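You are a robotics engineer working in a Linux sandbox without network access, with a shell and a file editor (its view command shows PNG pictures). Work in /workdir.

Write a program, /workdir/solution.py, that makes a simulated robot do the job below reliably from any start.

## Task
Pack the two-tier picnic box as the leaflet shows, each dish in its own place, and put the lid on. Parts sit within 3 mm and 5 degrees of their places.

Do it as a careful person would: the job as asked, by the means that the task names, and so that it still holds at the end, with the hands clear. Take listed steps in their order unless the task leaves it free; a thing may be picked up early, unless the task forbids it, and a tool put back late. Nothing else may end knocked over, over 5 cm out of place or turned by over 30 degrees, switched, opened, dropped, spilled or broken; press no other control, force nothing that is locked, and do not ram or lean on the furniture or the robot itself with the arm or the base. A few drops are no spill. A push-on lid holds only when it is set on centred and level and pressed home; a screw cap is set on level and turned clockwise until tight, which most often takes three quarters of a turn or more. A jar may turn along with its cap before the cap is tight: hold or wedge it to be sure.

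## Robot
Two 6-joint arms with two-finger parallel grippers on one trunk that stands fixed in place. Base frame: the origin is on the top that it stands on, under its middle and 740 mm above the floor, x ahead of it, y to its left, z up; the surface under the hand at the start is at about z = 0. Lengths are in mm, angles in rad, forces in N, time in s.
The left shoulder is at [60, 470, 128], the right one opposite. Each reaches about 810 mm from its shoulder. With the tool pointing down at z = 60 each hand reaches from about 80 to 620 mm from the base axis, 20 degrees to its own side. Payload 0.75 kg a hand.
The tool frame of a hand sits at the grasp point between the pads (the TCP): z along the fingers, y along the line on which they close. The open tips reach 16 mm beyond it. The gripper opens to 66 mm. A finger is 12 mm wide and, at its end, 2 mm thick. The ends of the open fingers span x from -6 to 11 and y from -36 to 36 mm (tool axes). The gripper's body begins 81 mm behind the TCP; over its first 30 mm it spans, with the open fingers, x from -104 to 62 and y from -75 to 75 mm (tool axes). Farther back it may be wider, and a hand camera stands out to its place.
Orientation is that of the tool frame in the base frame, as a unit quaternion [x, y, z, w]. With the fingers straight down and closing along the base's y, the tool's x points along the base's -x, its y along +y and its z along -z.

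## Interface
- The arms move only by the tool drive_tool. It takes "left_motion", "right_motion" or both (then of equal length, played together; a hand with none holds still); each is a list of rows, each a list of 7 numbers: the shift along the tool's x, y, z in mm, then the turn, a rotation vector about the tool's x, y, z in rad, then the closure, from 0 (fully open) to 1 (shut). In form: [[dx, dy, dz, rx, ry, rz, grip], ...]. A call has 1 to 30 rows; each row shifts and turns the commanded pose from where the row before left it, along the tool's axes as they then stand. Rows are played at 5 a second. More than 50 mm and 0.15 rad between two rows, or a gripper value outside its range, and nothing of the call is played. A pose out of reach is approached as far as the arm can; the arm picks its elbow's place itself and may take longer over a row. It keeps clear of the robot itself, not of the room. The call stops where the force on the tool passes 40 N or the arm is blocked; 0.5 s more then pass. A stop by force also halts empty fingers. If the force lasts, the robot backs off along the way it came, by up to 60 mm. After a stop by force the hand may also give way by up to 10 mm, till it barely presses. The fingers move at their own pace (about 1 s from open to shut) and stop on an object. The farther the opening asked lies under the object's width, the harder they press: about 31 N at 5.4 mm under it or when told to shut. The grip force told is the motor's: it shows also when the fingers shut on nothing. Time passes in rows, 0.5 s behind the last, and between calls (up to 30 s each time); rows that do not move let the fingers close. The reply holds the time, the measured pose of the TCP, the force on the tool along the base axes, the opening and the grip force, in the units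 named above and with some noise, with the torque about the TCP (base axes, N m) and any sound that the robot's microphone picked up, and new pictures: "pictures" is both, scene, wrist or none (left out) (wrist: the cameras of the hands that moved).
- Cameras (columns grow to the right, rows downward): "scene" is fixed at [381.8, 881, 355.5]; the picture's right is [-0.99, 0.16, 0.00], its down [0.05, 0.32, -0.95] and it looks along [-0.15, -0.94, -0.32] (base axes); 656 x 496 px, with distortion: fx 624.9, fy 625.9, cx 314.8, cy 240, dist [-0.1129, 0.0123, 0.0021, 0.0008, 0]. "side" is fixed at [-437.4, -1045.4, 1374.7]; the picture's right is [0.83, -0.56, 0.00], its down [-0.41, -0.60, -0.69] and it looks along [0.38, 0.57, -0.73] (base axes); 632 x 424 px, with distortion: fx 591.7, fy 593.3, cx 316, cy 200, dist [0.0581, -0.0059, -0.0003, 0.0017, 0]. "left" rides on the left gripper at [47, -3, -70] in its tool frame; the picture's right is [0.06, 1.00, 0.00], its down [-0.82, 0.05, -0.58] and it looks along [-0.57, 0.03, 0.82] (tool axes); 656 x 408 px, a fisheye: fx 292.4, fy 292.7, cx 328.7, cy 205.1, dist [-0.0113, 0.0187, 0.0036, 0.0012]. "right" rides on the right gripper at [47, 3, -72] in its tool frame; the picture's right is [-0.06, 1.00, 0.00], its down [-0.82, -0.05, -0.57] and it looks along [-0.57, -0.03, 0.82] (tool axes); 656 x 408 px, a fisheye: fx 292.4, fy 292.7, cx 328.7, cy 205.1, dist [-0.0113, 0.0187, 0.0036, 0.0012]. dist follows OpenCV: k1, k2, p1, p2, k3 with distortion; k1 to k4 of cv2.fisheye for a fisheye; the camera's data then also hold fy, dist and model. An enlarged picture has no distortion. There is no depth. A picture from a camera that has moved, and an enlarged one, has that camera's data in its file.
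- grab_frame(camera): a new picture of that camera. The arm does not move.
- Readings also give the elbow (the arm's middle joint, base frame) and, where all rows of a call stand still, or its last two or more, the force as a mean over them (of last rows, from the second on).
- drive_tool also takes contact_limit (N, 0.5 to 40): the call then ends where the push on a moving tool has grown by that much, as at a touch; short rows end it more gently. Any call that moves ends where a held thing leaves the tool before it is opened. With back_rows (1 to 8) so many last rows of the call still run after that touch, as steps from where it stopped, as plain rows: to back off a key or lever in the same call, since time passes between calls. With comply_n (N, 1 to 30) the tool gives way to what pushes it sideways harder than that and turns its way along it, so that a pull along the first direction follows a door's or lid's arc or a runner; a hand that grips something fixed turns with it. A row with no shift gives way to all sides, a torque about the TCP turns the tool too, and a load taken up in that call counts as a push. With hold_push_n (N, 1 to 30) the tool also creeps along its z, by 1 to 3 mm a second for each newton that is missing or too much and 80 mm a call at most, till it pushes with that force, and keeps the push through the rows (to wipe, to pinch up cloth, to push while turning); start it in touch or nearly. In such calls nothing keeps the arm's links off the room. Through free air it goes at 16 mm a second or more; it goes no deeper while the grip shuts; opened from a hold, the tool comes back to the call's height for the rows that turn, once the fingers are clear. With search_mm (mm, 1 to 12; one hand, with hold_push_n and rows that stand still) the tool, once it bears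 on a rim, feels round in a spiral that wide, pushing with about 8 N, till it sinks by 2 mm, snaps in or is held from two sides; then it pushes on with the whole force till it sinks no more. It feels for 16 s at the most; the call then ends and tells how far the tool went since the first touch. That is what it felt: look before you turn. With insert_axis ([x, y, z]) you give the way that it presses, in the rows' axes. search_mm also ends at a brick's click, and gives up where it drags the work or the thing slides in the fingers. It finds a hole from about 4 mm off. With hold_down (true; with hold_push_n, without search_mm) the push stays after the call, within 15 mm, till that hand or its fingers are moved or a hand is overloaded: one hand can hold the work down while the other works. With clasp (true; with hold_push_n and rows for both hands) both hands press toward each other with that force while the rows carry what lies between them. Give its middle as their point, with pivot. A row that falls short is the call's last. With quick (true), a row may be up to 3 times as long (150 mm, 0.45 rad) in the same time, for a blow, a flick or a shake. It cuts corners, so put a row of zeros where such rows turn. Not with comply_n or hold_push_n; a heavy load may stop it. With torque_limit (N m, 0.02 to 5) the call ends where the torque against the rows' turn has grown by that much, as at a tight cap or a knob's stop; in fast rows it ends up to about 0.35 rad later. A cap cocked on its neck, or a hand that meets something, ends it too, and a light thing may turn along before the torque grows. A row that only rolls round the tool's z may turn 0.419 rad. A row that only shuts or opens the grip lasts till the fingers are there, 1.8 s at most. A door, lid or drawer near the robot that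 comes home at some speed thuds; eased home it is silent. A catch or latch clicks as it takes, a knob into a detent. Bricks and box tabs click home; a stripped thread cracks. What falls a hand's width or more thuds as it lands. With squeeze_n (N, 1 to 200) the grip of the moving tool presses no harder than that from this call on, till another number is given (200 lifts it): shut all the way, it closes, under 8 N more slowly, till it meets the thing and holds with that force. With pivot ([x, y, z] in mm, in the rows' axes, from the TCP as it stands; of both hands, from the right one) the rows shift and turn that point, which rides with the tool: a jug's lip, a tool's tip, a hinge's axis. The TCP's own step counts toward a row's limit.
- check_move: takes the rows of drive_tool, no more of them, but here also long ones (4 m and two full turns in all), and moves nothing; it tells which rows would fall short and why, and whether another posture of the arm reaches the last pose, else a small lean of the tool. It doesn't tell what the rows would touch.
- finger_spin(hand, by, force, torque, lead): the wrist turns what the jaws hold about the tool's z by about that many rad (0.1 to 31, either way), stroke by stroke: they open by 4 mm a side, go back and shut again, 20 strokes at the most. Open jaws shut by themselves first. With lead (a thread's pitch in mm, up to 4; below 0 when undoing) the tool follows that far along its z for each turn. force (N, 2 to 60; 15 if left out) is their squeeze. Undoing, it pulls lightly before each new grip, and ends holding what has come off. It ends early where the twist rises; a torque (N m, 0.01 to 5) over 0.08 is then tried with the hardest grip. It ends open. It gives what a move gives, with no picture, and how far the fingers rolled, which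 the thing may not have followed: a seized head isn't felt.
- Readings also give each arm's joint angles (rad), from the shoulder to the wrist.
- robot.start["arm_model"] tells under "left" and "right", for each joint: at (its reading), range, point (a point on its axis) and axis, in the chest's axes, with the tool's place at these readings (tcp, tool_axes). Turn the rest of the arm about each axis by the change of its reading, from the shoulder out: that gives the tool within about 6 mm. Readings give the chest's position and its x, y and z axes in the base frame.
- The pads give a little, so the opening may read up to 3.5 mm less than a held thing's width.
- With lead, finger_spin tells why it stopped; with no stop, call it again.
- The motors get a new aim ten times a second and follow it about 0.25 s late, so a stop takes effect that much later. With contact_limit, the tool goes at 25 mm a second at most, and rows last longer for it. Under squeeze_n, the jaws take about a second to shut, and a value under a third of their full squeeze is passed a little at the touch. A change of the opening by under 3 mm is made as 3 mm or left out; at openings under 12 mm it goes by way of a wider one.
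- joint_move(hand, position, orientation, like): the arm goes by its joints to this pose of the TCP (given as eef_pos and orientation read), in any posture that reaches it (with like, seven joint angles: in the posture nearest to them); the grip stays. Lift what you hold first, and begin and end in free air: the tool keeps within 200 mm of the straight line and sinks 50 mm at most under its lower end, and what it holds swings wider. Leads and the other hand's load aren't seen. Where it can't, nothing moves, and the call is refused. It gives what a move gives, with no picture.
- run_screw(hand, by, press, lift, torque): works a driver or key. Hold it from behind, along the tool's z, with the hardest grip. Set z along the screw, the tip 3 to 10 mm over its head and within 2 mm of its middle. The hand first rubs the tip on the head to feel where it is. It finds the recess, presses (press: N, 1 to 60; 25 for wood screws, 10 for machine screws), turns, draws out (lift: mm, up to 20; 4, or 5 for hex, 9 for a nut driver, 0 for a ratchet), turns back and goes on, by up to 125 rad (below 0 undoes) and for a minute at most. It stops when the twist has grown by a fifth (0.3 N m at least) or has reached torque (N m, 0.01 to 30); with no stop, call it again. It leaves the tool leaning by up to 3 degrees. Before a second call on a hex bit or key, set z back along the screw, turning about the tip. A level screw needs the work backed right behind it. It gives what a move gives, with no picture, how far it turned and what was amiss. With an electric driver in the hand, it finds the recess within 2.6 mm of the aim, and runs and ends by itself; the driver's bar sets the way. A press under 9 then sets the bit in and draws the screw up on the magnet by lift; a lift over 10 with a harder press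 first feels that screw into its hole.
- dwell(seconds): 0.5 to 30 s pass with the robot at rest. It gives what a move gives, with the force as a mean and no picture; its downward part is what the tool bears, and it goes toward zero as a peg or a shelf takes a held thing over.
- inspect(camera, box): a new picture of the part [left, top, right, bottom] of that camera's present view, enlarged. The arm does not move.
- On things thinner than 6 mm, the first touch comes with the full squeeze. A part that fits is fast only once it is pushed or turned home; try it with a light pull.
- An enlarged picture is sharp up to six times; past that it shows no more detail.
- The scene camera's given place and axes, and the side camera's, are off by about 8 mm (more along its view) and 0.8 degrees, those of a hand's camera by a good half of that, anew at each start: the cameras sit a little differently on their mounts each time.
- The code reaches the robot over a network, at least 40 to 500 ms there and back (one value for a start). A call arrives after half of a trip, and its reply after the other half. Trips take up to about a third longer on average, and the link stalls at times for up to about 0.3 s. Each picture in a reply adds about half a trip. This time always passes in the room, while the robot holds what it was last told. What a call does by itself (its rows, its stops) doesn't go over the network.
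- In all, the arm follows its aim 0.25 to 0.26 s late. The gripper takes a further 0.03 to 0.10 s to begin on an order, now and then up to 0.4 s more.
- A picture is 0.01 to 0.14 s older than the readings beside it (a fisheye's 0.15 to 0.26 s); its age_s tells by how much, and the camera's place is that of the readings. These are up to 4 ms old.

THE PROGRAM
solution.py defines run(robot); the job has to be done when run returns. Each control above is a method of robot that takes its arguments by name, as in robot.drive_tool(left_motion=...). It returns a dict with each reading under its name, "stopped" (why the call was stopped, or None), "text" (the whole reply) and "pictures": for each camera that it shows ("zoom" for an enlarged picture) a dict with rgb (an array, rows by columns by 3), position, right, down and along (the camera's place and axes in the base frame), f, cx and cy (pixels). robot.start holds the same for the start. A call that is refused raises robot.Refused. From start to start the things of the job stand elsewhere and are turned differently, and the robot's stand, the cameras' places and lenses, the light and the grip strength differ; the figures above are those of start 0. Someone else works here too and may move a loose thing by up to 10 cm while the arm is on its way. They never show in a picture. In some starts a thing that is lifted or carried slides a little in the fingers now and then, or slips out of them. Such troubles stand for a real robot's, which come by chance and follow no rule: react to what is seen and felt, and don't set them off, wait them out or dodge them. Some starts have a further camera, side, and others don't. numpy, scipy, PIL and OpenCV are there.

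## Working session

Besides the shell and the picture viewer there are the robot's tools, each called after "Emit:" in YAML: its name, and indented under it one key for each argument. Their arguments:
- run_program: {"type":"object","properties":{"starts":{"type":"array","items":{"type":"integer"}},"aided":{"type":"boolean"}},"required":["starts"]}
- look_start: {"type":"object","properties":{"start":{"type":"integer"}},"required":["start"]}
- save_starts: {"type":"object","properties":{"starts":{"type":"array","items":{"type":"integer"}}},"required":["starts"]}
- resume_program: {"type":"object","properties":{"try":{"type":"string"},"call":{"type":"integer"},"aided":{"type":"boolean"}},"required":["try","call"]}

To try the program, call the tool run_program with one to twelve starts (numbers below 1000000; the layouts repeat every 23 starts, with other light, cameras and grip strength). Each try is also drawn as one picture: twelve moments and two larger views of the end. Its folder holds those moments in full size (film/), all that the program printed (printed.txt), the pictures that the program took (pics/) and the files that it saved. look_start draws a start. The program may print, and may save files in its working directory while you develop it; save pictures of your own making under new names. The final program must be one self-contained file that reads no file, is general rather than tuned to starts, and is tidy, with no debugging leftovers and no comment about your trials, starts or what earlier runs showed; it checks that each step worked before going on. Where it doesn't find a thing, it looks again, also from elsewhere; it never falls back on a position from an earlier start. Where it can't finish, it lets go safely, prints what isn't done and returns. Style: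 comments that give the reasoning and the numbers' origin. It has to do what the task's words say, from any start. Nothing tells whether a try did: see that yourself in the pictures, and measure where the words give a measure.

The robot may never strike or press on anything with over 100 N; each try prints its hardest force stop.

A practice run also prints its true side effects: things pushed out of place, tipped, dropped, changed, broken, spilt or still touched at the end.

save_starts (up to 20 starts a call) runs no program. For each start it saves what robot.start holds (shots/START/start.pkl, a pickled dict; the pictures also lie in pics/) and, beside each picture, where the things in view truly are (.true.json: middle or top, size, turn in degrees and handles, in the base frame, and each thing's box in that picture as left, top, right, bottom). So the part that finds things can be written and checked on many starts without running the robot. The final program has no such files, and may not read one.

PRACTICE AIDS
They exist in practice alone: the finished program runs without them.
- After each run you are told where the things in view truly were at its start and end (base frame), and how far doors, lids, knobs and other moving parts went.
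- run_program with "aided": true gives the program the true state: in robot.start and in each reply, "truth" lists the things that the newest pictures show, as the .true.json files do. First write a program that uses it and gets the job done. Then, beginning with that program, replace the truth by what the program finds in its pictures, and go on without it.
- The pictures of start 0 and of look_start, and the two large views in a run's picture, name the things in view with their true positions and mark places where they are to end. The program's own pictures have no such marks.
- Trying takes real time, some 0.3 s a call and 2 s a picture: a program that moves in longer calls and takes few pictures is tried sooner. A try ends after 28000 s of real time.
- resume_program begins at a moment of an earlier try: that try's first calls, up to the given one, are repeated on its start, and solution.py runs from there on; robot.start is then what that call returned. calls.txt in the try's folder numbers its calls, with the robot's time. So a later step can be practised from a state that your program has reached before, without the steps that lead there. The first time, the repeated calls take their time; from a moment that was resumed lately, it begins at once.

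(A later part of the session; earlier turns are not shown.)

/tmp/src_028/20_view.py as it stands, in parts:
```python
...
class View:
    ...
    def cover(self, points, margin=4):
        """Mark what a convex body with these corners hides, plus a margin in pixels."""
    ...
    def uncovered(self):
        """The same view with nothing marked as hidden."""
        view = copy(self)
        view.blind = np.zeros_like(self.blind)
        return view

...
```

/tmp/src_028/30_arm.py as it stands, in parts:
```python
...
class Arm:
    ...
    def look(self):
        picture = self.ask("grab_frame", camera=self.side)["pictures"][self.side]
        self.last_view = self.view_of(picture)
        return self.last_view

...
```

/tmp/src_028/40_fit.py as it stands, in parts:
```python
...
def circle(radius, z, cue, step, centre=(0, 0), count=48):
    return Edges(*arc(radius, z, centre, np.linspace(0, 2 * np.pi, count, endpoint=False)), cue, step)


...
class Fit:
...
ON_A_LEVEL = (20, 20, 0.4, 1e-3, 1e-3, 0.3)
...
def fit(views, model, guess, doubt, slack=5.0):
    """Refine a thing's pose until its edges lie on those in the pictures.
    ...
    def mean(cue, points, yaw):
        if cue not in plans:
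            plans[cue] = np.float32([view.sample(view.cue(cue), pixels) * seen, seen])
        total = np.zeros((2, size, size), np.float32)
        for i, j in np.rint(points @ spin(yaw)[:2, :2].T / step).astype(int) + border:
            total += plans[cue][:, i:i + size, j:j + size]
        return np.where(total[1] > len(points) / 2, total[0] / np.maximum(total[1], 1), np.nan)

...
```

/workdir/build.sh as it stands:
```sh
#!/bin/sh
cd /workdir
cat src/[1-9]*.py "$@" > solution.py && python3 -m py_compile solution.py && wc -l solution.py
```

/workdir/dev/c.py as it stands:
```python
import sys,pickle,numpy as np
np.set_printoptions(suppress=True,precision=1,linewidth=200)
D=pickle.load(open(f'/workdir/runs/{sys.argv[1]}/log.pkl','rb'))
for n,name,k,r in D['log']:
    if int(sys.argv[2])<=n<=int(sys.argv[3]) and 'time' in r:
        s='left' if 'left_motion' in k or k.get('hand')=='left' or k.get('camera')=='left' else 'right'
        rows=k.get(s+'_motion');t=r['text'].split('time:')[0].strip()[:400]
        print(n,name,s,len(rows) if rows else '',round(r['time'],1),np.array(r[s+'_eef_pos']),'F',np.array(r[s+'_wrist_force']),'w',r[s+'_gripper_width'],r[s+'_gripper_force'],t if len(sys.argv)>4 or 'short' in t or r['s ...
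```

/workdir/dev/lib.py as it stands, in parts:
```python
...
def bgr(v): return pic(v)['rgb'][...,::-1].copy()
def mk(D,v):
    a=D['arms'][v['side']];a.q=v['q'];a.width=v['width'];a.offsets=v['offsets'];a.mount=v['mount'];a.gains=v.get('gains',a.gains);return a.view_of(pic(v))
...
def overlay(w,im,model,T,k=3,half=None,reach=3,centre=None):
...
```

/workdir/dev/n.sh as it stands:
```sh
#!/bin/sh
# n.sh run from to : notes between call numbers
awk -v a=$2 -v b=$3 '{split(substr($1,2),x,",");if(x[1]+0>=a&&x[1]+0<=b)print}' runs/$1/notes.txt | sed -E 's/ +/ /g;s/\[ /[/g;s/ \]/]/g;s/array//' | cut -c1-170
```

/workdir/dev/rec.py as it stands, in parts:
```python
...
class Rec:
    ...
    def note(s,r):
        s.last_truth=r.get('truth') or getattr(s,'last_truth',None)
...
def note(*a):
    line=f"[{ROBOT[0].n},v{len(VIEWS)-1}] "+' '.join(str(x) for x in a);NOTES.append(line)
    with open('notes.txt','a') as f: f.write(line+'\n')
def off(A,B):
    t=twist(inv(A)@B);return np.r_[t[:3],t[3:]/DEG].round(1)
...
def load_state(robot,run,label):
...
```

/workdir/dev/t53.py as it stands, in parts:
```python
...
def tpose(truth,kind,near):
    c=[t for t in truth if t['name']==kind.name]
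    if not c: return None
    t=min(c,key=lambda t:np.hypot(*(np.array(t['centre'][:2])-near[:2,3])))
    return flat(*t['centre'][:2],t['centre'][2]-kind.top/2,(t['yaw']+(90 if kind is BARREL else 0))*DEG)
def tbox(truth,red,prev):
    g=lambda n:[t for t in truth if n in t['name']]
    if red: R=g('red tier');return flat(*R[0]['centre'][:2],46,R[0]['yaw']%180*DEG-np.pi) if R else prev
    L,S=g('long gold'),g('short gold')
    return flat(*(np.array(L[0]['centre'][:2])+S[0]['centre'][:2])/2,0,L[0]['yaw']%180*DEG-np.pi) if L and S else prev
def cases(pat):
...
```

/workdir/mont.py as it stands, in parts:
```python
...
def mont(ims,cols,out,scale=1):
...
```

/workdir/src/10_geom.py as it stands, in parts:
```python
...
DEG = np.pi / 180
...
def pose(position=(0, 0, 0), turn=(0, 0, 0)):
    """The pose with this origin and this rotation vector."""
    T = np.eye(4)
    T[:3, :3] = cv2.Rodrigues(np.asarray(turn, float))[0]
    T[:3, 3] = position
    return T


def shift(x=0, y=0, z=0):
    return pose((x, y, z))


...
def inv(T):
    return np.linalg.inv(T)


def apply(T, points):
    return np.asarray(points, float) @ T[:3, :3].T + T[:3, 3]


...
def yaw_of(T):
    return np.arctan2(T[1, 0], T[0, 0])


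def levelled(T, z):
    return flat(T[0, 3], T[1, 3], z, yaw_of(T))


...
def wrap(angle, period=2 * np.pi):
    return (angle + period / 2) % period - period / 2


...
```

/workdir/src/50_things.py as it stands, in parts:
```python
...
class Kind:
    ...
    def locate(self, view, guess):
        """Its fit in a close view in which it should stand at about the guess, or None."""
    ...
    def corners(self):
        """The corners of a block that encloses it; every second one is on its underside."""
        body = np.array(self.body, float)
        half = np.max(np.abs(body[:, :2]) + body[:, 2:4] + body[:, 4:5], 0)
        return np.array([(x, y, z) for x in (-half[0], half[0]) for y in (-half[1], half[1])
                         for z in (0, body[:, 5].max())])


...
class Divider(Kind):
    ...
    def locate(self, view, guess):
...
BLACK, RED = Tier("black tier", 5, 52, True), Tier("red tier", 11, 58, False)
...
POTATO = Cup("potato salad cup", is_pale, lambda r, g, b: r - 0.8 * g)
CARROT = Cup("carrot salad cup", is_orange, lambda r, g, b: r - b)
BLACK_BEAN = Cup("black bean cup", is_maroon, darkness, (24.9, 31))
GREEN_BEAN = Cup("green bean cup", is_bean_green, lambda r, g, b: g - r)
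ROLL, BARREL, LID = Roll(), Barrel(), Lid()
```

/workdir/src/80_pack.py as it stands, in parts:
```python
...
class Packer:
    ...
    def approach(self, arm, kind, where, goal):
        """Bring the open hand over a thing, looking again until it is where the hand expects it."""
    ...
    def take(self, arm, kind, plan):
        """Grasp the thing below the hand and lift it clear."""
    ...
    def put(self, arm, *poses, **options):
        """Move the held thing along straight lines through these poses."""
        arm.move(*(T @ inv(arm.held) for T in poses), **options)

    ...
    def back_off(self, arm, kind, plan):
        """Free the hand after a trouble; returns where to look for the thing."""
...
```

```bash
cd /workdir && cat > dev/t54.py <<'EOF'
exec(open('dev/t53.py').read().split("if __name__")[0])
rows={}
for r,D,kind,v0,v,v2,ndown in cases(sys.argv[1]):
    red=kind in(ROLL,BARREL);tier=RED if red else BLACK;w=mk(D,v);guess=v['tool']@v['held']
    B=tbox(v['truth'],red,None);T=tpose(v['truth'],kind,guess)
    if B is None or T is None: continue
    w2=mk(D,v);w2.cover(apply(guess,kind.corners()));box=fit([w2],tier.edges,v['box'],(3,3,1,.004,.004,.02)).pose
    C=B@inv(box);out=[]
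    for play in(None,(1e-3,1,4,.01,.03,.05),(1e-3,1,1e-3,1e-4,1e-4,.05)):
        F=guess if play is None else fit([w.uncovered()],kind.held_edges,guess,play).pose
        e=(C@F)[:3,3]-T[:3,3];out+=list(e@v['tool'][:3,:3][:,:2])+[wrap(yaw_of(C@F)-yaw_of(T),np.pi)/DEG*(not kind.is_round)]
    T2=tpose(v2['truth'],kind,guess);B2=tbox(v2['truth'],red,B)
    w=mk(D,v2);box=fit([w],tier.edges,v2['box'],(3,3,1,.004,.004,.02)).pose
    g=v2['box']@inv(B2)@levelled(T2,B2[2,3]+tier.floor)
    for gg in(g,box@inv(B2)@levelled(T2,B2[2,3]+tier.floor)):
        f=kind.locate(w,gg);e=(B2@inv(box)@f.pose)[:3,3]-T2[:3,3] if f else np.zeros(3);e[2]=0;out+=list(e@v['tool'][:3,:3][:,:2])
    rows.setdefault('cup' if isinstance(kind,Cup) else kind.name,[]).append(out)
    if kind is ROLL: print(r,v['call'],v['side'][0],v['width'],np.array(out),(T[2,3]-(C@guess)[2,3]).round(1))
for k,x in rows.items():
    x=np.array(x);print(k,len(x));print(' mean',x.mean(0));print(' std ',x.std(0));print(' max ',np.abs(x).max(0))
EOF
python3 dev/t54.py 029 | sed -E 's/ +/ /g'
```

```text
029_start15 361 l 32.2 [ 1.25 -0.45 0. 1.34 0.21 0. 1.26 0.12 0. 0.39 0.32 0.65 0.31] -0.6
029_start15 383 r 31.1 [-0.01 0.43 0. -0.03 -0.2 0. -0.02 -0.06 0. -0.07 -0.2 -0.31 -0.21] 0.5
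029_start15 404 l 31.9 [ 0.45 -0.73 0. 0.58 -0.37 0. 0.46 0.42 0. -0.19 -0.18 -0.08 -0. ] 0.5
029_start15 421 l 32.2 [ 0.9 -0.48 -0. 1.02 -0.37 -0. 0.9 -0.31 -0. 0.48 0.2 0.54 0.19] -0.7
029_start15 440 l 31.1 [ 0.46 -1.51 0. 0.48 -0.94 0. 0.47 -1.06 0. 0.84 -0.4 0.74 -0.41] -1.2
029_start16 400 l 31.7 [ 0.96 0.86 0. 0.96 0.69 0. 0.96 0.76 0. -0.14 0.14 -0.3 0.16] 1.1
029_start16 426 r 31.9 [-0.52 0.01 0. -0.23 0.46 0. -0.51 0.58 0. -0.29 -0.55 -0.38 -0.56] -1.5
029_start16 446 l 30.8 [ 0.42 0.23 -0. 0.56 -0.37 -0. 0.42 -0.32 -0. 0.06 0.39 -0.01 0.39] -0.5
029_start16 471 l 30.4 [ 1.43 -0.06 -0. 1.61 -0.43 -0. 1.43 -0.83 -0. 0.62 -0.24 0.73 -0.26] -0.3
029_start16 493 l 31.1 [ 0.35 -0.3 0. 0.36 -0.61 0. 0.35 -0.8 0. -1.31 -1.64 -1.17 -1.69] -0.6
029_start17 370 l 30.3 [-0.32 0.28 0. -0.19 0.49 0. -0.33 -0.19 0. 0.27 0.9 0.22 0.9 ] 0.2
029_start17 394 r 30.3 [-0.61 -0.84 0. -0.22 -0.69 0. -0.61 -0.79 0. -0.67 -0.58 -0.75 -0.59] -1.3
029_start17 411 r 30.3 [-0.5 -1.57 0. -0.5 -1.21 0. -0.49 -0.49 0. -0.38 0.06 -0.41 0.05] -0.4
029_start17 428 l 31.6 [-0.52 0.3 -0. 0.41 0.41 -0. -0.51 1.54 -0. -0.05 1.1 -0. 1.1 ] -3.2
029_start17 446 l 32.0 [ 0.45 1.71 -0. 0.49 0.78 -0. 0.45 0.92 -0. -0.57 0.21 -0.59 0.21] 0.5
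029_start17 464 l 32.0 [-0.15 -0.47 0. -0.14 -0.38 0. -0.15 -0.45 0. -1.02 0.15 -1. 0.15] -0.3
029_start18 431 l 31.1 [ 0.77 0.66 0. 0.85 0.07 0. 0.76 -0.34 0. 0.83 0.64 0.89 0.63] -0.0
029_start18 453 r 31.6 [ 0.17 -1.19 0. 0.42 0.08 0. 0.19 0.29 0. -0.65 -0.56 -0.79 -0.58] -0.5
029_start18 517 r 31.6 [-0.11 -2.77 0. -0.78 -1.61 0. -0.09 -1.44 0. -0.59 -0.74 -0.65 -0.74] -1.1
029_start18 540 l 31.0 [ 1.62 0.95 -0. 1.8 -0.22 -0. 1.61 -0.26 -0. 0.13 1.03 0.33 1.02] -0.7
029_start18 560 l 31.1 [-0.51 1.18 -0. -0.13 0.49 -0. -0.5 1.63 -0. 0.17 0.77 0.25 0.79] -1.4
029_start18 580 l 31.0 [ 1.01 0.09 0. 1.02 -0.54 0. 1. -1.19 0. 0.08 0.03 0.23 -0.1 ] -2.3
029_start19 340 l 31.2 [ 0.03 -0.31 0. 0.15 0.02 0. 0.04 -0. 0. -0.22 0.41 -0.17 0.41] 0.4
029_start19 361 r 31.2 [-0.05 -0.21 0. 0.14 -0.34 0. -0.05 -0.16 0. 0.13 0.22 0.05 0.21] -0.9
029_start19 378 l 32.2 [ 0.03 -1.3 -0. 0.23 -1.06 -0. 0.03 -1.49 -0. -0.17 -0.03 -0.07 -0.08] 0.1
029_start19 398 l 32.0 [-0.18 -0.81 -0. -0.03 -0.47 -0. -0.18 -0.48 -0. 0.31 -0.14 0.29 -0.14] -0.4
029_start19 414 l 32.5 [-0.08 -1.22 -0. 0.09 -0.76 -0. -0.08 -1.16 -0. -0.08 0.34 0.03 0.34] 0.4
029_start19 431 l 31.2 [ 0.21 -1.1 -0. 0.43 -0.31 -0. 0.21 -0.09 -0. -0.25 0.38 -0.15 0.38] -0.8
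029_start19 449 l 31.2 [ 0.21 -0.68 0. 0.21 -0.5 0. 0.2 -0.3 0. -1.38 -0.47 -1.41 -0.47] 0.0
029_start20 370 l 31.9 [-0.17 -0.34 0. -0.03 -0.31 0. -0.17 -0.51 0. -0.73 0.24 -0.67 0.24] 0.1
029_start20 392 r 32.1 [-0.76 0.38 0. -0.43 -0.02 0. -0.75 -0.78 0. -0.71 -0.82 -0.8 -0.82] -0.4
029_start20 414 l 32.1 [ 0.41 0.1 -0. 0.34 0.13 -0. 0.41 0.09 -0. -0.47 0.96 -0.46 0.96] 0.7
029_start20 433 l 31.9 [0.19 0.53 0. 0.2 0.19 0. 0.19 0.31 0. 0.43 0.13 0.5 0.16] 0.3
029_start20 450 l 32.4 [ 0.46 -0.3 0. 0.46 -0.06 0. 0.46 -0.07 0. -0.72 -0.5 -0.67 -0.51] -0.6
029_start20 466 l 32.4 [-0.91 -1.1 0. -0.91 -0.82 0. -0.91 -0.85 0. 0.07 -0.24 -0.86 -0.29] 3.3
029_start22 438 l 30.7 [-0.52 -2.21 0. -0.41 -1.58 0. -0.53 -2.76 0. -0.41 -0.29 -0.23 -0.24] 1.0
029_start22 459 r 30.5 [-0.23 -0.17 0. -0.16 -0.48 0. -0.23 -0.52 0. 0.28 0.18 0.14 0.19] 0.9
029_start22 476 r 30.5 [-0.52 -0.09 0. -0.5 0.08 0. -0.53 -1.56 0. -1.25 -0.52 -1.1 -0.33] -1.4
029_start22 493 r 31.2 [-0.71 0.48 0. -0.56 0.22 0. -0.71 -0.08 0. -2.27 0.28 -2.16 0.27] 0.6
029_start22 510 r 31.4 [-1.28 1.2 0. -1.65 0.73 0. -1.28 1.04 0. -0.56 -1.09 -0.5 -1.09] 0.1
029_start22 528 l 32.9 [-1.81 -0.67 -0. -1.89 -0.35 -0. -1.8 -0.32 -0. 0.07 0.46 0.05 0.45] 1.3
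029_start22 549 l 30.7 [-0.44 0.09 0. -0.37 0.12 0. -0.44 0.43 0. 0.4 0.26 0.3 0.27] 1.1
029_start22 569 l 31.0 [-1.19 -0.37 0. -1.19 -0.42 0. -1.19 -0.53 0. -1.51 0.64 -1.58 0.64] 1.1
cup 39
 mean [ 0.87 -0.33 0. 0.86 -0.1 0. 0.87 -0.08 0. 0.76 -0. 0.75 0. ]
 std [0.67 0.67 0. 0.63 0.45 0. 0.67 0.4 0. 0.4 0.38 0.4 0.38]
 max [2.47 1.72 0. 2.37 1.06 0. 2.48 1.03 0. 1.82 0.91 1.78 0.91]
rice barrel 31
 mean [-0.29 -0.19 0.18 -0.29 -0.14 0. -0.29 -0.16 -0.23 0.01 0.01 -0.05 0.02]
 std [0.55 0.76 0.43 0.55 0.86 0.85 0.55 0.97 1.48 0.49 0.35 0.46 0.35]
 max [1.3 1.98 1.01 1.28 2.37 1.61 1.29 2.41 4.7 1.42 0.73 1.1 0.74]
sushi roll 43
 mean [-0.01 -0.27 0. 0.09 -0.24 0. -0.01 -0.28 0. -0.26 0.03 -0.26 0.03]
 std [0.71 0.89 0. 0.75 0.56 0. 0.71 0.82 0. 0.65 0.57 0.65 0.57]
 max [1.81 2.77 0. 1.89 1.61 0. 1.8 2.76 0. 2.27 1.64 2.16 1.69]
```

```bash
cd /workdir && cat > dev/t55.py <<'EOF'
exec(open('dev/t53.py').read().split("if __name__")[0])
ims=[];cup={}
for r,D,kind,v0,v,v2,ndown in cases('029'):
    red=kind in(ROLL,BARREL);tier=RED if red else BLACK;guess=v['tool']@v['held']
    B2=tbox(v2['truth'],red,None);T2=tpose(v2['truth'],kind,guess)
    if B2 is None: continue
    w=mk(D,v2);box=fit([w],tier.edges,v2['box'],(3,3,1,.004,.004,.02)).pose
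    g=box@inv(B2)@levelled(T2,B2[2,3]+tier.floor);f=kind.locate(w,g)
    if not f: continue
    e=(f.pose[:3,3]-g[:3,3]);dz=e[2];e[2]=0;e=e@v['tool'][:3,:3]
    if isinstance(kind,Cup): cup.setdefault(kind.name,[]).append([*e[:2],dz])
    if kind is ROLL and np.hypot(*e[:2])>1.3:
        print(r,v2['call'],e,round(dz,1),f.count,off(v2['box'],box),(box[2,3]).round(1),[t for t in v2['truth'] if t['name']=='sushi roll' and np.hypot(*(t['centre'][:2]-T2[:2,3]))<5][0].get('tilt'))
        ims.append(overlay(w,bgr(v2),kind.edges,f.pose,3,55))
for k,x in cup.items(): print(k,np.mean(x,0),np.std(x,0))
mont(ims,4,'v/b.png',1)
EOF
python3 dev/t55.py
```

```text
029_start16 500 [-1.17 -1.69  0.02] -0.3 46 [-0.3  0.6  0.5 -0.  -0.  -0.1] 46.4 0
029_start19 456 [-1.41 -0.47 -0.01] -0.3 41 [ 0.4 -0.1  0.1 -0.1 -0.1 -0. ] 46.7 0
029_start22 499 [-2.17  0.26  0.58] -0.3 42 [ 0.9 -0.4 -0.1 -0.  -0.3 -0.1] 46.7 0
029_start22 575 [-1.58  0.62 -0.01] -0.3 47 [ 0.1 -0.1 -0.2 -0.   0.  -0. ] 46.6 0
potato salad cup [1.11 0.39 0.2 ] [0.39 0.4  0.04]
carrot salad cup [0.66 0.01 0.27] [0.32 0.28 0.05]
black bean cup [ 0.58 -0.17 -0.06] [0.41 0.19 0.02]
green bean cup [ 0.72 -0.13  0.18] [0.26 0.39 0.03]
```

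View /workdir/v/b.png

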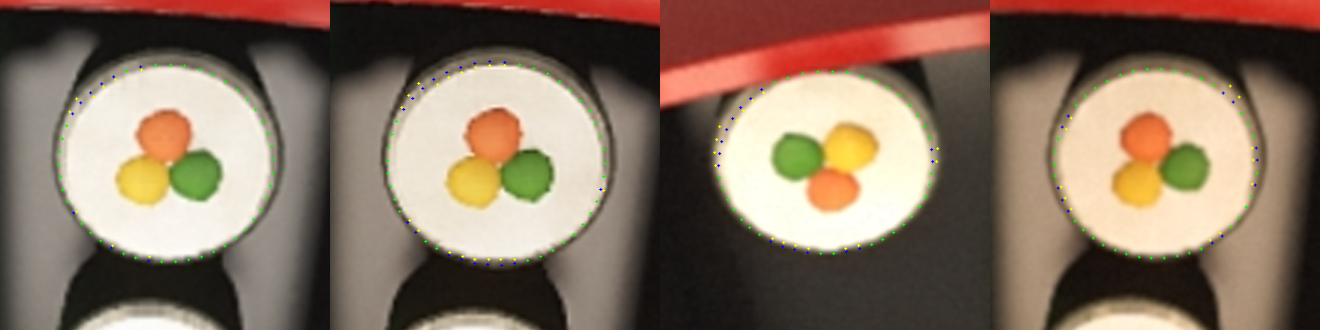

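```bash
cd /workdir && cat > dev/t56.py <<'EOF'
exec(open('dev/t53.py').read().split("if __name__")[0])
C=[]
for r,D,kind,v0,v,v2,ndown in list(cases('029'))+list(cases('028'))+list(cases('025')):
    if not isinstance(kind,Cup): continue
    guess=v['tool']@v['held'];B2=tbox(v2['truth'],False,None);T2=tpose(v2['truth'],kind,guess)
    if B2 is None: continue
    w=mk(D,v2);box=fit([w],BLACK.edges,v2['box'],(3,3,1,.004,.004,.02)).pose
    C.append((kind,w,box@inv(B2)@levelled(T2,5),v['tool']))
def model(kind,fill,rim,top):
    def edges(eye):
        e=circle(*fill,kind.cue,10)
        at=e.points+(eye-e.points)*(top-fill[1])/(eye[2]-fill[1]);h=np.hypot(at[:,0],at[:,1])>rim
        e.points[h]=circle(rim,top,None,None).points[h];return [e]
    return edges
for K in(POTATO,CARROT,BLACK_BEAN,GREEN_BEAN):
  print(K.name,sum(c[0] is K for c in C))
  for dr,dh,rim in((0,0,25.6),(0,0,26.2),(0,-1,25.6),(0.2,-1,26),(0.3,-1.5,26),(0.3,-0.5,26.2)):
    E=[]
    for kind,w,g,tool in C:
        if kind is not K: continue
        f=fit([w],model(K,(K.fill[0]+dr,K.fill[1]+dh),rim,34),g,ON_A_LEVEL);e=f.pose[:3,3]-g[:3,3];dz=e[2];e[2]=0;E.append([*(e@tool[:3,:3])[:2],dz,f.share])
    print('  ',dr,dh,rim,np.mean(E,0),np.std(E,0)[:2])
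EOF
python3 dev/t56.py
```

```text
potato salad cup 15
   0 0 25.6 [1.05 0.23 0.17 1.  ] [0.35 0.46]
   0 0 26.2 [1.02 0.23 0.17 1.  ] [0.35 0.46]
   0 -1 25.6 [0.72 0.21 0.34 0.98] [0.36 0.46]
   0.2 -1 26 [0.58 0.21 0.17 0.99] [0.36 0.46]
   0.3 -1.5 26 [0.39 0.2  0.18 0.98] [0.36 0.46]
   0.3 -0.5 26.2 [0.69 0.21 0.01 1.  ] [0.36 0.46]
carrot salad cup 20
   0 0 25.6 [ 0.64 -0.02  0.26  0.99] [0.39 0.35]
   0 0 26.2 [ 0.64 -0.02  0.26  0.99] [0.39 0.35]
   0 -1 25.6 [ 0.44 -0.03  0.37  0.99] [0.38 0.35]
   0.2 -1 26 [ 0.41 -0.04  0.23  0.99] [0.39 0.35]
   0.3 -1.5 26 [ 0.29 -0.05  0.22  0.99] [0.39 0.36]
   0.3 -0.5 26.2 [ 0.48 -0.03  0.11  0.99] [0.38 0.35]
black bean cup 17
   0 0 25.6 [ 0.58 -0.07 -0.05  0.95] [0.43 0.29]
   0 0 26.2 [ 0.57 -0.07 -0.05  0.93] [0.43 0.29]
   0 -1 25.6 [ 0.23 -0.1   0.07  0.97] [0.44 0.29]
   0.2 -1 26 [ 0.14 -0.1  -0.05  0.95] [0.43 0.29]
   0.3 -1.5 26 [-0.05 -0.12 -0.05  0.97] [0.44 0.28]
   0.3 -0.5 26.2 [ 0.29 -0.09 -0.17  0.9 ] [0.42 0.28]
green bean cup 18
   0 0 25.6 [ 0.64 -0.11  0.18  0.98] [0.32 0.35]
   0 0 26.2 [ 0.64 -0.11  0.18  0.98] [0.32 0.35]
   0 -1 25.6 [ 0.45 -0.13  0.3   0.99] [0.31 0.35]
   0.2 -1 26 [ 0.41 -0.13  0.16  0.99] [0.32 0.35]
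   0.3 -1.5 26 [ 0.3  -0.14  0.14  0.99] [0.32 0.35]
   0.3 -0.5 26.2 [ 0.48 -0.12  0.02  0.99] [0.32 0.35]
```

```bash
cd /workdir && dev/n.sh 029_start17 471 621 | grep -v "  box" | cut -c1-160; dev/n.sh 029_start22 228 272 | cut -c1-160;  dev/n.sh 029_start23 221 270 | grep -v "  box"| cut -c1-160
```

```text
[471,v97] box 283 0.97 [-0.1 -0.4 0.1 -0.1 0. -0.]
[471,v97] sight 47 0.98 err[-0.4 0.1 0.2 0.]
[471,v97] result [0.5 -0.6 0.1 0.1 -0. 0.]
[471,v97] STATE sushi roll 0 471
[473,v98] box from above 254 1.0 [-0.4 -0. 0.3 0.2 0.2 0.1]
[473,v98] check rice barrel None
[476,v98] plan rice barrel 8.9 (0, 0, 14, ([3.4, 3.4])) 0 0
[478,v99] box 224 0.97 [0.5 0.7 -0.1 0.1 0.1 -0.]
[478,v99] sight 42 0.75 err[0.7 0.1 1.2 -0.2]
[478,v99] check rice barrel (0.73, ([-1.9, -0.3, -0.1, -0.1, 0.1, -1.5]), 'err[-0.2 -0.7 1. -0.6]')
[478,v99] check rice barrel (0.7, ([-1.5, 1.9, -0.1, -0.1, 0.1, 1.1]), 'err[0.3 0.5 1.2 -0.1]')
[478,v99] check sushi roll (1.0, ([0.5, 1. , 0. , -0.1, -0.1, 0.3]), 'err[-0.5 -0.1 0.6 0.]')
[478,v99] check sushi roll (1.0, ([1.1, -0.5, 0.1, -0.1, -0.1, 0.3]), 'err[0.1 0.3 0.8 0.]')
[478,v99] check sushi roll (1.0, ([-1.2, -0.6, 0.1, -0.1, -0.1, 0.3]), 'err[0.1 -0.4 0.9 0.]')
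[478,v99] check sushi roll (0.96, ([-0. , -1.2, 0.1, -0.1, -0.1, 0.3]), 'err[-0.3 0.4 1. 0.]')
[481,v99] plan lid 0.7 (0, 5, -5, ([25.7, 77.9])) -107 -90
[484,v100] sight 159 0.99 err[1.4 1.1 -0.2 0.1]
[488,v100] at grasp [0.5 1.]
[489,v100] width 9.5 32.1
[493,v101] box 341 0.94 [0.2 -1.7 -0.4 -0.5 -0.1 0.2]
[495,v102] watch 238 0.85 vs guess [11.9 0.4 2. 0.2 -22.5 0.7] in box [9.8 -2.1 102.6 -0. -22.2 0.8] err[0.1 -8.5 2.8 1.1] tilt 22
[495,v102] TROUBLE it does not lie in the fingers as it should
[506,v103] box from above 255 1.0 [-0.6 0.9 0.4 0.4 -0. -0.2]
[510,v104] plan lid 0.7 (0, 5, -5, ([25.7, 79.1])) -107 -90
[512,v105] sight 166 1.0 err[0.6 0.5 -0.1 -0.1]
[518,v105] at grasp [0.5 0.3]
[519,v105] width 9.5 32.4
[523,v106] box 362 1.0 [0.3 -1.6 -0.5 -0.6 0.1 0.2]
[525,v107] watch 280 0.99 vs guess [5.7 -1.5 -11.1 -0.1 -15.6 -0.1] in box [5.1 -2.8 89.2 -0.4 -15.3 0.3] err[-2. -3.5 0.4 0.6] tilt 15
[525,v107] TROUBLE it does not lie in the fingers as it should
[536,v108] box from above 249 1.0 [-0.5 1.5 0.3 0.6 -0.1 -0.2]
[540,v109] plan lid 0.7 (0, 5, -5, ([25.7, 78.8])) -108 -90
[542,v110] sight 160 1.0 err[1.1 0.5 -0.3 -0.5]
[546,v110] at grasp [0.9 1.4]
[547,v110] width 9.5 32.1
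[551,v111] box 360 1.0 [0.8 -0.9 -0.3 -0.5 0.1 0.2]
[553,v112] watch 277 0.99 vs guess [6.7 -0.8 -0.3 1. -16.2 -0.1] in box [6.4 -1.9 99.9 1. -15.9 -0.2] err[-1.5 -4.1 0.1 -0.1] tilt 16
[553,v112] TROUBLE it does not lie in the fingers as it should
[563,v113] box from above 252 1.0 [-0.6 1.1 0.4 0.5 -0.1 -0.2]
[567,v114] plan lid 0.7 (0, 5, -5, ([25.7, 80.9])) -108 -90
[569,v115] sight 160 0.99 err[1.2 1. -0.3 0.3]
[571,v115] at grasp [0.4 0.2]
[572,v115] width 9.5 32.3
[576,v116] box 348 0.96 [0.4 -1.4 -0.4 -0.6 0.1 0.2]
[578,v117] watch 249 0.9 vs guess [5.2 -0. 0.2 0.6 -11.7 0.3] in box [4.4 -2.6 100.5 0.4 -11.2 0.4] err[-0.4 -3.9 0.7 0.6] tilt 11
[578,v117] TROUBLE the left arm cannot reach [335. -4. 165.]
[590,v118] box from above 254 1.0 [-0.8 1.3 0.4 0.6 -0.1 -0.2]
[594,v119] plan lid 0.7 (0, 5, -5, ([25.7, 83.2])) -108 -90
[596,v120] sight 161 1.0 err[0.7 0.1 -0.3 -0.1]
[599,v120] at grasp [0.4 0.1]
[600,v120] width 9.5 31.8
[604,v121] box 358 0.99 [0.6 -1.2 -0.5 -0.6 0.1 0.2]
[606,v122] watch 242 0.9 vs guess [-0.8 -0.8 -0.7 0.6 -1. -0.] in box [-1.8 -4. 99.9 0.4 -0.6 0.1] err[-1.7 1.5 -0.1 0.2] tilt 1
[608,v123] watch 203 0.82 vs guess [0.4 -0.1 0.4 -1.9 1.3 -0.] in box [1.2 -1.4 68. -1.9 1.3 -0.] err[-1.5 0.4 0.1 0.] tilt 1
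[614,v123] down [0.6 -0.1 3. 0.3 -0.4 0.] [3.9, -6.4, 1.3]
[615,v124] watch 227 0.9 vs guess [-0.2 -0.3 -0.3 0. 0.4 -0.1] in box [0.4 -0.4 54.7 0.3 -0. -0.1] err[-0.6 0.2 -0.3 -0.] tilt 1
[619,v125] seen 298 0.99 [-1. -0.5 -0.4 0.8 -0.3 -0.2] err[-0.8 0.7 -0.4 -0.1]
[619,v125] result [-1. -0.5 -0.4 0.8 -0.3 -0.2]
[619,v125] STATE lid 0 619
[228,v53] box 108 0.97 [0.2 0. -0.3 0.1 -0. -0.]
[228,v53] sight 48 1.0 err[-0.6 -0.9 0.3 0.]
[228,v53] result [0.2 -0.9 0.3 -0.2 -0.1 0.5]
[228,v53] STATE green bean cup 0 228
[230,v54] box from above 123 0.99 [0.1 0.3 0. -0.2 -0.1 -0.1]
[230,v54] check potato salad cup (0.9, ([0.5, 0.8, 0. , 0. , 0. , -0.]), 'err[-0.3 -1.3 0.2 0.]')
[230,v54] check carrot salad cup (1.0, ([-0.5, 1.7, 0. , 0. , -0. , -0.]), 'err[0.2 -0.4 0.3 0.]')
[230,v54] check black bean cup None
[232,v54] plan black bean cup 5.3 (0, 15, 10, ([6.7, 6.9])) 7 14
[234,v55] box 116 0.98 [-0.7 -0.1 -0. 0.1 0.1 0.1]
[234,v55] sight 48 1.0 err[0.1 0.1 0.2 0.]
[234,v55] check green bean cup (1.0, ([1.1, -0.7, 0.1, -0.1, -0.1, 0.6]), 'err[-0.2 -1.1 0.2 0.]')
[236,v55] plan red tier 0.1 (0, 0, 34, ([18. , 72.6])) 62 89
[238,v56] sight 124 0.98 err[0.6 1.3 -1. 0.4]
[241,v56] at grasp [0.6 1.2]
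[242,v56] width 4.6 32.7
[246,v57] box 156 0.95 [0.2 0.6 0.1 -0. 0.3 0.]
[248,v58] watch 267 0.88 vs guess [-1.8 0.2 -1.4 1.5 -0.1 0.5] in box [2.8 0.1 97.3 0.2 -2.9 -179.5] err[-1.3 -1.1 0.5 0.4] tilt 2
[250,v59] watch 284 0.98 vs guess [-0.7 0.1 -0.2 0.3 0.1 -0.2] in box [-0.2 -0.4 61.2 -0. 0.9 180.] err[-0.7 -0.9 1.4 -0.1]
[252,v59] down [0. 0.1 2.3 -0. 0.1 -0.1] [-1.1, -1.4, 13.5]
[253,v60] watch 286 0.99 vs guess [1. -0.6 1.3 -1.1 -0.9 0.2] in box [-1. 0.5 49.6 -1.3 1.8 -179.9] err[1.2 -0. -0.1 0.] tilt 2
[254,v60] down [0.9 -0.5 3.9 -0.7 -0.3 -0.1] [-4.2, -7.8, 1.1]
[255,v61] watch 282 0.98 vs guess [-0.1 0.2 -0.4 0.4 0. 0.] in box [-0.9 0.2 49.5 0.5 -0.5 179.9] err[-0. -0.1 0.7 -0.2] tilt 1
[257,v62] box 154 0.94 [-0.3 0.2 0.1 0. 0. -0.]
[259,v63] watch 262 0.86 vs guess [-0. 0.5 -0.4 0.5 -0.1 0.] in box [-1.7 -0.7 101.3 0.1 0.8 179.8] err[0.1 -0.4 0.6 -0.3]
[261,v64] watch 287 0.98 vs guess [-0.2 -0. -4.5 0.1 -0.1 -0.1] in box [-0.3 0.3 59.1 -0. -0.5 -179.9] err[0.2 -0.6 0.4 -0.]
[265,v64] down [-0.6 -0.6 1.9 -0.1 -0.1 -0.3] [-0.3, 1.1, 8.5]
[266,v65] watch 288 0.99 vs guess [0.4 -0.7 1.5 -1.1 -0.5 -0.1] in box [0.2 1.3 49.4 0.9 -1.8 179.5] err[1.2 -0. 0.7 -0.6] tilt 2
[267,v65] down [-0.2 -0.5 1.5 -0.4 -0.2 -0.3] [-4.6, -7.0, -1.9]
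[268,v66] watch 288 0.99 vs guess [0.1 0.6 -0.6 0.6 0. 0.1] in box [0.1 -0.1 46.9 0.3 0.3 179.8] err[-0.2 -0.9 0.2 -0.4] tilt 1
[272,v67] seen 370 1.0 [-0.2 0. -0.2 0.2 0.3 -0.2] err[-0.2 -0.9 0.1 -0.3]
[272,v67] result [0.2 -0. -0.2 -0.2 -0.3 -0.2]
[272,v67] STATE red tier 0 272
[221,v55] box 109 0.98 [0.2 -0.1 0. 0. -0.1 -0.]
[221,v55] sight 48 1.0 err[0.2 -0.3 0. 0.]
[221,v55] result [0.8 -1.3 -0. -0.2 -0.1 1.6]
[221,v55] STATE green bean cup 0 221
[223,v56] box from above 117 1.0 [0.2 -0.3 0. -0.2 -0.1 -0.]
[223,v56] check potato salad cup (0.81, ([-1. , 0.4, 0. , 0. , 0. , -0.]), 'err[-1.1 -0.9 0.3 0.]')
[223,v56] check carrot salad cup (1.0, ([0.5, -0.1, 0. , -0. , -0. , 1.6]), 'err[0.1 -0.4 0.3 0.]')
[223,v56] check black bean cup None
[225,v56] plan black bean cup 5.3 (0, 15, 10, ([6.7, 6.9])) 6 13
[227,v57] box 117 0.99 [-0.7 -0.3 -0.3 0. 0.1 0.]
[227,v57] sight 48 1.0 err[0. 0.1 0.2 0.]
[227,v57] check green bean cup (1.0, ([1.9, -1. , 0.1, 0. , 0. , -0.]), 'err[-0.1 -0.9 -0. 0.]')
[229,v57] plan red tier 0.6 (0, 0, 34, ([18. , 113.4])) 103 88
[231,v58] sight 134 0.93 err[0.7 0.9 -0.7 -0.]
[237,v58] at grasp [0.6 0.3]
[238,v58] width 4.7 26.5
[242,v59] box 154 0.94 [-1. 0.2 -1.6 -0. 0. 0.]
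[244,v60] watch 255 0.86 vs guess [-0.5 1.1 -3. 1.6 0.1 0.2] in box [-0.1 -1.1 98.7 -0.3 2.9 180.] err[-1.4 0.3 -1.9 -0.1] tilt 2
[246,v61] watch 284 0.98 vs guess [-0.1 0.2 0.1 0.1 0. -0.1] in box [0. 1.3 62.8 -0.6 0.1 179.8] err[0. 0.2 -1.7 -0.4]
[250,v61] down [1.3 0.6 2.5 0.1 -0.4 0.] [-0.5, -1.6, 15.0]
[251,v62] watch 288 0.99 vs guess [0. 0.3 -0.4 0.3 -0.6 -0.1] in box [-1.3 -0.9 48.2 1.7 0.5 179.9] err[-1.1 1.6 -1.4 -0.2] tilt 1
[252,v62] down [1.4 -0. 2.7 -0.1 -0.6 -0.2] [-1.2, -3.8, 2.5]
[253,v63] watch 284 0.98 vs guess [0.3 0.1 -0.2 0.2 -0.4 0.1] in box [-1.8 -0.1 48.5 1.6 0.1 179.9] err[-0.3 1.1 -2. -0.2] tilt 1
[255,v64] box 154 0.94 [-0.2 0. -0.4 -0. 0. -0.1]
[257,v65] watch 265 0.89 vs guess [-1. -0.2 -0.4 -0.2 0.1 -0.1] in box [1.3 2.9 102.7 0.1 -0.6 179.9] err[-0.3 0.1 -2.2 -0.4] tilt 1
[259,v66] watch 283 0.97 vs guess [0.9 0.1 0.2 0.2 -0.1 0.] in box [-1. -0.2 65. 0.1 0.2 179.8] err[-0.3 0.5 -1.9 -0.5]
[261,v66] down [0.9 0. 2.8 -0.1 -0.1 0.1] [0.1, 2.2, 12.9]
[262,v67] watch 284 0.98 vs guess [0.5 -0.6 1.2 -1. -0.8 -0.] in box [-1.4 0.6 50. -1.5 1.7 -179.9] err[0.5 0.9 -2. -0.2] tilt 2
[263,v67] down [0.5 0.1 0.4 -0. -0.2 0.2] [-0.7, -3.6, -1.5]
[264,v68] watch 286 0.99 vs guess [-0.5 0.1 0.1 0.3 0.4 -0.1] in box [0. -0.2 46.5 0.3 -0.4 -179.9] err[-0.3 0.5 -1.5 -0.1]
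[268,v69] seen 350 1.0 [0. 0.2 0.2 0.2 0.3 0.1] err[-0.3 0.6 -1.8 -0.2]
[268,v69] result [-0. -0.2 0.2 -0.2 -0.3 0.1]
[268,v69] STATE red tier 0 268
```

```bash
cd /workdir && for r in runs/02[4-9]*; do echo $r; awk '/plan lid/{f=1;p=$0} f&&/width/{w=$0} f&&/at grasp/{g=$0} f&&/sight/{s=$0} f&&/watch/{print p,s,g,w,$0;f=0}' $r/notes.txt | sed -E 's/\[[0-9]+,v[0-9]+\]//g;s/ +/ /g;s/array//g;s/in box[^e]*//' | cut -c1-220; done; python3 dev/c.py 029_start17 484 495
```

```text
runs/024_start12
runs/024_start13
runs/024_start3
runs/025_start13
runs/025_start14
 plan lid 0.4 (5, -5, ([25.7, 91.1])) -88 -90 sight 153 1.0 err[ 0.4 -0.8 0.3 0.1] at grasp [1.2 0.2] width 9.4 32.7 watch 244 0.92 vs guess [-1.5 -1.1 -0.2 0.4 -0.2 -0.1] err[-1.9 1.1 0.5 -0.3] tilt 1
runs/026_start14
runs/027_start14
runs/028_start15
runs/028_start17
 plan lid 0.7 (0, 5, -5, ([25.7, 78.1])) -107 -90 sight 163 0.99 err[1.7 1.2 0.1 0.1] at grasp [0.8 0.5] width 9.5 31.6 watch 51 0.19 vs guess [ 2.4 -1.5 -3.4 -0. -2.1 -0.7] err[-1.2 0.2 -3.1 -0.2] tilt 19
runs/028_start21
runs/028_start37
runs/029_start15
 plan lid 0.6 (0, 5, -5, ([25.7, 88.5])) -74 -91 sight 128 0.81 err[-0.2 -1.2 0. 0.3] at grasp [1.1 1. ] width 9.5 26.3 watch 232 0.85 vs guess [-2.7 -2.3 -0.3 0.5 -0.6 0.3] err[-2.6 2.7 -0.1 0.2]
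runs/029_start16
 plan lid 0.3 (0, 5, -5, ([25.7, 87.2])) -67 -90 sight 138 0.99 err[ 1.6 1. -0.3 -0.2] at grasp [0.6 0.5] width 9.5 32.9 watch 256 0.94 vs guess [ 0.3 -2. -6.2 -0. -0.6 0.3] err[-2.1 0.2 -1.4 0.3] tilt 1
runs/029_start17
 plan lid 0.7 (0, 5, -5, ([25.7, 77.9])) -107 -90 sight 159 0.99 err[ 1.4 1.1 -0.2 0.1] at grasp [0.5 1. ] width 9.5 32.1 watch 238 0.85 vs guess [ 11.9 0.4 2. 0.2 -22.5 0.7] err[ 0.1 -8.5 2.8 1.1] tilt 22
 plan lid 0.7 (0, 5, -5, ([25.7, 79.1])) -107 -90 sight 166 1.0 err[ 0.6 0.5 -0.1 -0.1] at grasp [0.5 0.3] width 9.5 32.4 watch 280 0.99 vs guess [ 5.7 -1.5 -11.1 -0.1 -15.6 -0.1] err[-2. -3.5 0.4 0.6] tilt 15
 plan lid 0.7 (0, 5, -5, ([25.7, 78.8])) -108 -90 sight 160 1.0 err[ 1.1 0.5 -0.3 -0.5] at grasp [0.9 1.4] width 9.5 32.1 watch 277 0.99 vs guess [ 6.7 -0.8 -0.3 1. -16.2 -0.1] err[-1.5 -4.1 0.1 -0.1] tilt 16
 plan lid 0.7 (0, 5, -5, ([25.7, 80.9])) -108 -90 sight 160 0.99 err[ 1.2 1. -0.3 0.3] at grasp [0.4 0.2] width 9.5 32.3 watch 249 0.9 vs guess [ 5.2 -0. 0.2 0.6 -11.7 0.3] err[-0.4 -3.9 0.7 0.6] tilt 11
 plan lid 0.7 (0, 5, -5, ([25.7, 83.2])) -108 -90 sight 161 1.0 err[ 0.7 0.1 -0.3 -0.1] at grasp [0.4 0.1] width 9.5 31.8 watch 242 0.9 vs guess [-0.8 -0.8 -0.7 0.6 -1. -0. ] err[-1.7 1.5 -0.1 0.2] tilt 1
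runs/029_start18
 plan lid 0.3 (0, 5, -5, ([25.7, 98.2])) -89 -91 sight 153 0.99 err[-0.2 2. -0.4 0. ] at grasp [1.3 1.3] width 9.5 32.1 watch 251 0.93 vs guess [ 1.4 -1.1 -1.1 -0.1 -0.6 0.5] err[-1.4 -1. -1.1 -0.2] tilt 1
runs/029_start19
 plan lid 0.5 (0, 5, -5, ([25.7, 97.7])) -95 -90 sight 138 1.0 err[-1.1 -1.3 0.1 -0.1] at grasp [1. 0.] width 9.5 30.6 watch 244 0.91 vs guess [-1.4 -2. 0.2 0.4 -0.3 0.1] err[-1.8 1. 0.6 0.1]
runs/029_start20
 plan lid 0.5 (0, 5, -5, ([25.7, 73.9])) -104 -89 sight 155 1.0 err[ 0.6 -0.2 0. -0.3] at grasp [1. 0.4] width 9.7 24.8 watch 276 0.99 vs guess [ 6.7 -1. -2.1 1. -14.7 0.6] err[-0.9 -4.4 -1.3 0.4] tilt 14
 plan lid 0.5 (0, 5, -5, ([25.7, 75.5])) -104 -90 sight 158 1.0 err[-0.2 -0.7 -0. -0.6] at grasp [0.7 1.2] width 9.7 25.3 watch 250 0.9 vs guess [ 4.9 -0.9 -2.2 0.8 -11.2 0.4] err[-1.6 -3.4 -1. 0.4] tilt 11
 plan lid 0.5 (0, 5, -5, ([25.7, 77.3])) -104 -90 sight 151 1.0 err[ 0.2 -0.5 -0. -0.5] at grasp [1.2 1. ] width 9.7 24.6 watch 250 0.94 vs guess [-0.3 -1.4 -2.3 0.4 -0.9 0.3] err[-1.8 0.3 -2.4 -0.5]
runs/029_start22
 plan lid 0.4 (0, 10, -5, ([25.1, 98.6])) -89 -90 sight 157 0.99 err[ 0.2 -0.9 -0.1 0.2] at grasp [0.4 0.7] width 9.6 32.6 watch 247 0.9 vs guess [-1.6 -0.8 -0.8 0.3 -0.8 -0.1] err[-2. 1.5 -0.2 0.4]
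runs/029_start23
485 drive_tool left 4 868.4 [163.  264.2  82.5] F [-0.1 -0.2  3.3] w 26.9 0.1 
486 drive_tool left 2 869.4 [163.7 265.2  81.2] F [0.9 1.1 1.5] w 26.9 0.1 
487 drive_tool left 2 870.6 [162.6 265.1  80.9] F [ 1.3 -1.9  0.7] w 26.9 0.2 
488 drive_tool left 7 872.7 [163.4 266.5  41. ] F [0.1 0.3 3.5] w 26.9 0.1 
489 drive_tool left 4 874.6 [163.1 266.9  40.6] F [1.1 0.7 5.3] w 9.5 32.1 
490 drive_tool left 7 876.7 [162.9 268.6  77.7] F [ 1.9 -1.2 -8.4] w 9.5 31.8 
491 drive_tool left 20 881.3 [335.6 136.4 187.7] F [-4.   4.5 -3.7] w 9.5 31.7 
492 drive_tool right 21 886.2 [ 400.7 -155.9  308.3] F [-5.1 -3.4 -2.9] w 66.0 0.0 
494 drive_tool left 8 888.8 [335.3   1.7 187. ] F [-5.   8.6 -6. ] w 9.5 32.1 awk: fatal: cannot open file `runs/026_start14/notes.txt' for reading: No such file or directory
awk: fatal: cannot open file `runs/027_start14/notes.txt' for reading: No such file or directory
```

```bash
cd /workdir && cat > dev/e16.py <<'EOF'
def body(robot):
    P=load_state(robot,'029_start17','sushi roll 0');arm=P.left
    for dx,lean,depth in((0,5,-5),(-3.5,5,-5),(-7,5,-5),(3.5,5,-5),(0,0,-5),(-3.5,0,-5),(0,5,-2),(-3.5,5,-2),(0,5,-5),(-3.5,5,-5),(-7,5,-5)):
        LID.spots=[(dx,0)];LID.leans=[lean*DEG];LID.depths=[depth]
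        where=[T for k,T in P.loose if k is LID][0]
        try:
            plan=P.approach(arm,LID,where,P.box@shift(z=52));P.take(arm,LID,plan)
        except Trouble as t: note('TROUBLE',t);continue
        out=[]
        for T in(shift(z=40),shift(z=90),shift(20,-30,90),shift(z=90)):
            P.put(arm,T@plan.start,pace=25);v=arm.look();t=[t for t in robot.last_truth if 'lid' in t['name']][0]
            out.append((t.get('tilt'),apply(inv(arm.tool@arm.held),t['centre']).round(0).tolist()))
        note('EXP',dx,lean,depth,arm.width,out)
        P.back_off(arm,LID,plan)
EOF
./build.sh dev/rec.py dev/e16.py
```

```text
1755 solution.py
```

Emit:
resume_program:
  try: "029_start17"
  call: 471
  aided: true

```text
start 17: the program ran to its end; ended at 1236 s after 267 calls; force stops 0; side effects: none; picture: runs/030_start17/film.png
truly, at the start (base frame, mm): red tier middle [380.0, -281.0, 29.0], turned -99.0 degrees; black lid middle [166.0, 269.0, 21.0], turned -107.0 degrees; long gold divider middle [135.0, -39.0, 25.0], turned -96.0 degrees; short gold divider middle [175.0, -44.0, 25.0], turned -96.0 degrees; green divider middle [95.0, -35.0, 25.0], turned -96.0 degrees; black bean cup middle [200.0, -160.0, 17.0], turned 90.0 degrees; green bean cup middle [193.0, -315.0, 17.0], turned 84.0 degrees; potato salad cup middle [110.0, -191.0, 17.0], turned 93.0 degrees; carrot salad cup middle [237.0, -413.0, 17.0], turned 119.0 degrees; rice barrel middle [340.0, 234.0, 19.0], turned -85.0 degrees; rice barrel middle [339.0, 309.0, 19.0], turned -92.0 degrees; rice barrel middle [337.0, 384.0, 19.0], turned -87.0 degrees; sushi roll middle [420.0, 215.0, 18.0], turned 91.0 degrees; sushi roll middle [419.0, 279.0, 18.0], turned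 161.0 degrees; sushi roll middle [417.0, 343.0, 18.0], turned -129.0 degrees; sushi roll middle [416.0, 407.0, 18.0], turned -59.0 degrees
truly, at the end (base frame, mm): red tier middle [340.0, 1.0, 75.0], turned -90.0 degrees; black lid middle [164.0, 258.0, 21.0], turned -110.0 degrees; long gold divider middle [339.0, 1.0, 24.0], turned -90.0 degrees; short gold divider middle [339.0, 1.0, 24.0], turned 180.0 degrees; green divider middle [339.0, 1.0, 76.0], turned -90.0 degrees; black bean cup middle [303.0, 48.0, 22.0], turned 29.0 degrees; green bean cup middle [303.0, -46.0, 22.0], turned 61.0 degrees; potato salad cup middle [378.0, 49.0, 22.0], turned 33.0 degrees; carrot salad cup middle [378.0, -48.0, 22.0], turned 104.0 degrees; rice barrel middle [302.0, -59.0, 72.0], turned -91.0 degrees; rice barrel middle [301.0, 1.0, 72.0], turned -91.0 degrees; rice barrel middle [301.0, 60.0, 72.0], turned -89.0 degrees; sushi roll middle [379.0, -66.0, 71.0], turned -154.0 degrees; sushi roll middle [377.0, -23.0, 71.0], turned 168.0 degrees; sushi roll middle [377.0, 24.0, 71.0], turned -165.0 degrees; sushi roll middle [377.0, 66.0, 71.0], turned -142.0 degrees
```

```bash
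cd /workdir && grep -h -E "EXP|TROUBLE|Error" runs/030*/notes.txt | cut -c1-200
```

```text
[489,v6] EXP 0 5 -5 9.5 [(11, [2.0, 2.0, 21.0]), (17, [3.0, 2.0, 21.0]), (18, [3.0, 3.0, 20.0]), (18, [3.0, 2.0, 20.0])]
[513,v11] EXP -3.5 5 -5 9.5 [(11, [2.0, 2.0, 21.0]), (17, [3.0, 2.0, 21.0]), (17, [3.0, 3.0, 22.0]), (17, [3.0, 2.0, 21.0])]
[538,v16] EXP -7 5 -5 9.5 [(8, [1.0, 2.0, 22.0]), (14, [2.0, 3.0, 22.0]), (14, [2.0, 3.0, 22.0]), (14, [2.0, 2.0, 22.0])]
[562,v21] EXP 3.5 5 -5 9.5 [(11, [3.0, 2.0, 20.0]), (11, [2.0, 3.0, 13.0]), (11, [2.0, 3.0, 14.0]), (11, [2.0, 2.0, 13.0])]
[586,v26] EXP 0 0 -5 9.5 [(8, [1.0, 2.0, 21.0]), (8, [2.0, 3.0, 20.0]), (8, [1.0, 2.0, 21.0]), (8, [1.0, 3.0, 20.0])]
[610,v31] EXP -3.5 0 -5 9.5 [(0, [0.0, 2.0, 21.0]), (0, [0.0, 2.0, 22.0]), (0, [0.0, 2.0, 21.0]), (0, [1.0, 2.0, 21.0])]
[635,v36] EXP 0 5 -2 9.5 [(0, [1.0, 2.0, 21.0]), (0, [1.0, 3.0, 21.0]), (0, [0.0, 3.0, 21.0]), (0, [1.0, 2.0, 21.0])]
[658,v41] EXP -3.5 5 -2 9.5 [(0, [0.0, 3.0, 21.0]), (0, [1.0, 2.0, 22.0]), (0, [-0.0, 2.0, 21.0]), (0, [1.0, 2.0, 22.0])]
[682,v46] EXP 0 5 -5 9.5 [(0, [1.0, 2.0, 21.0]), (0, [1.0, 2.0, 21.0]), (1, [1.0, 3.0, 22.0]), (0, [0.0, 2.0, 21.0])]
[707,v51] EXP -3.5 5 -5 9.5 [(0, [1.0, 2.0, 21.0]), (0, [1.0, 2.0, 21.0]), (0, [0.0, 3.0, 21.0]), (0, [0.0, 3.0, 21.0])]
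[731,v56] EXP -7 5 -5 9.5 [(0, [1.0, 2.0, 21.0]), (0, [1.0, 2.0, 21.0]), (0, [0.0, 3.0, 21.0]), (0, [1.0, 2.0, 21.0])]
```

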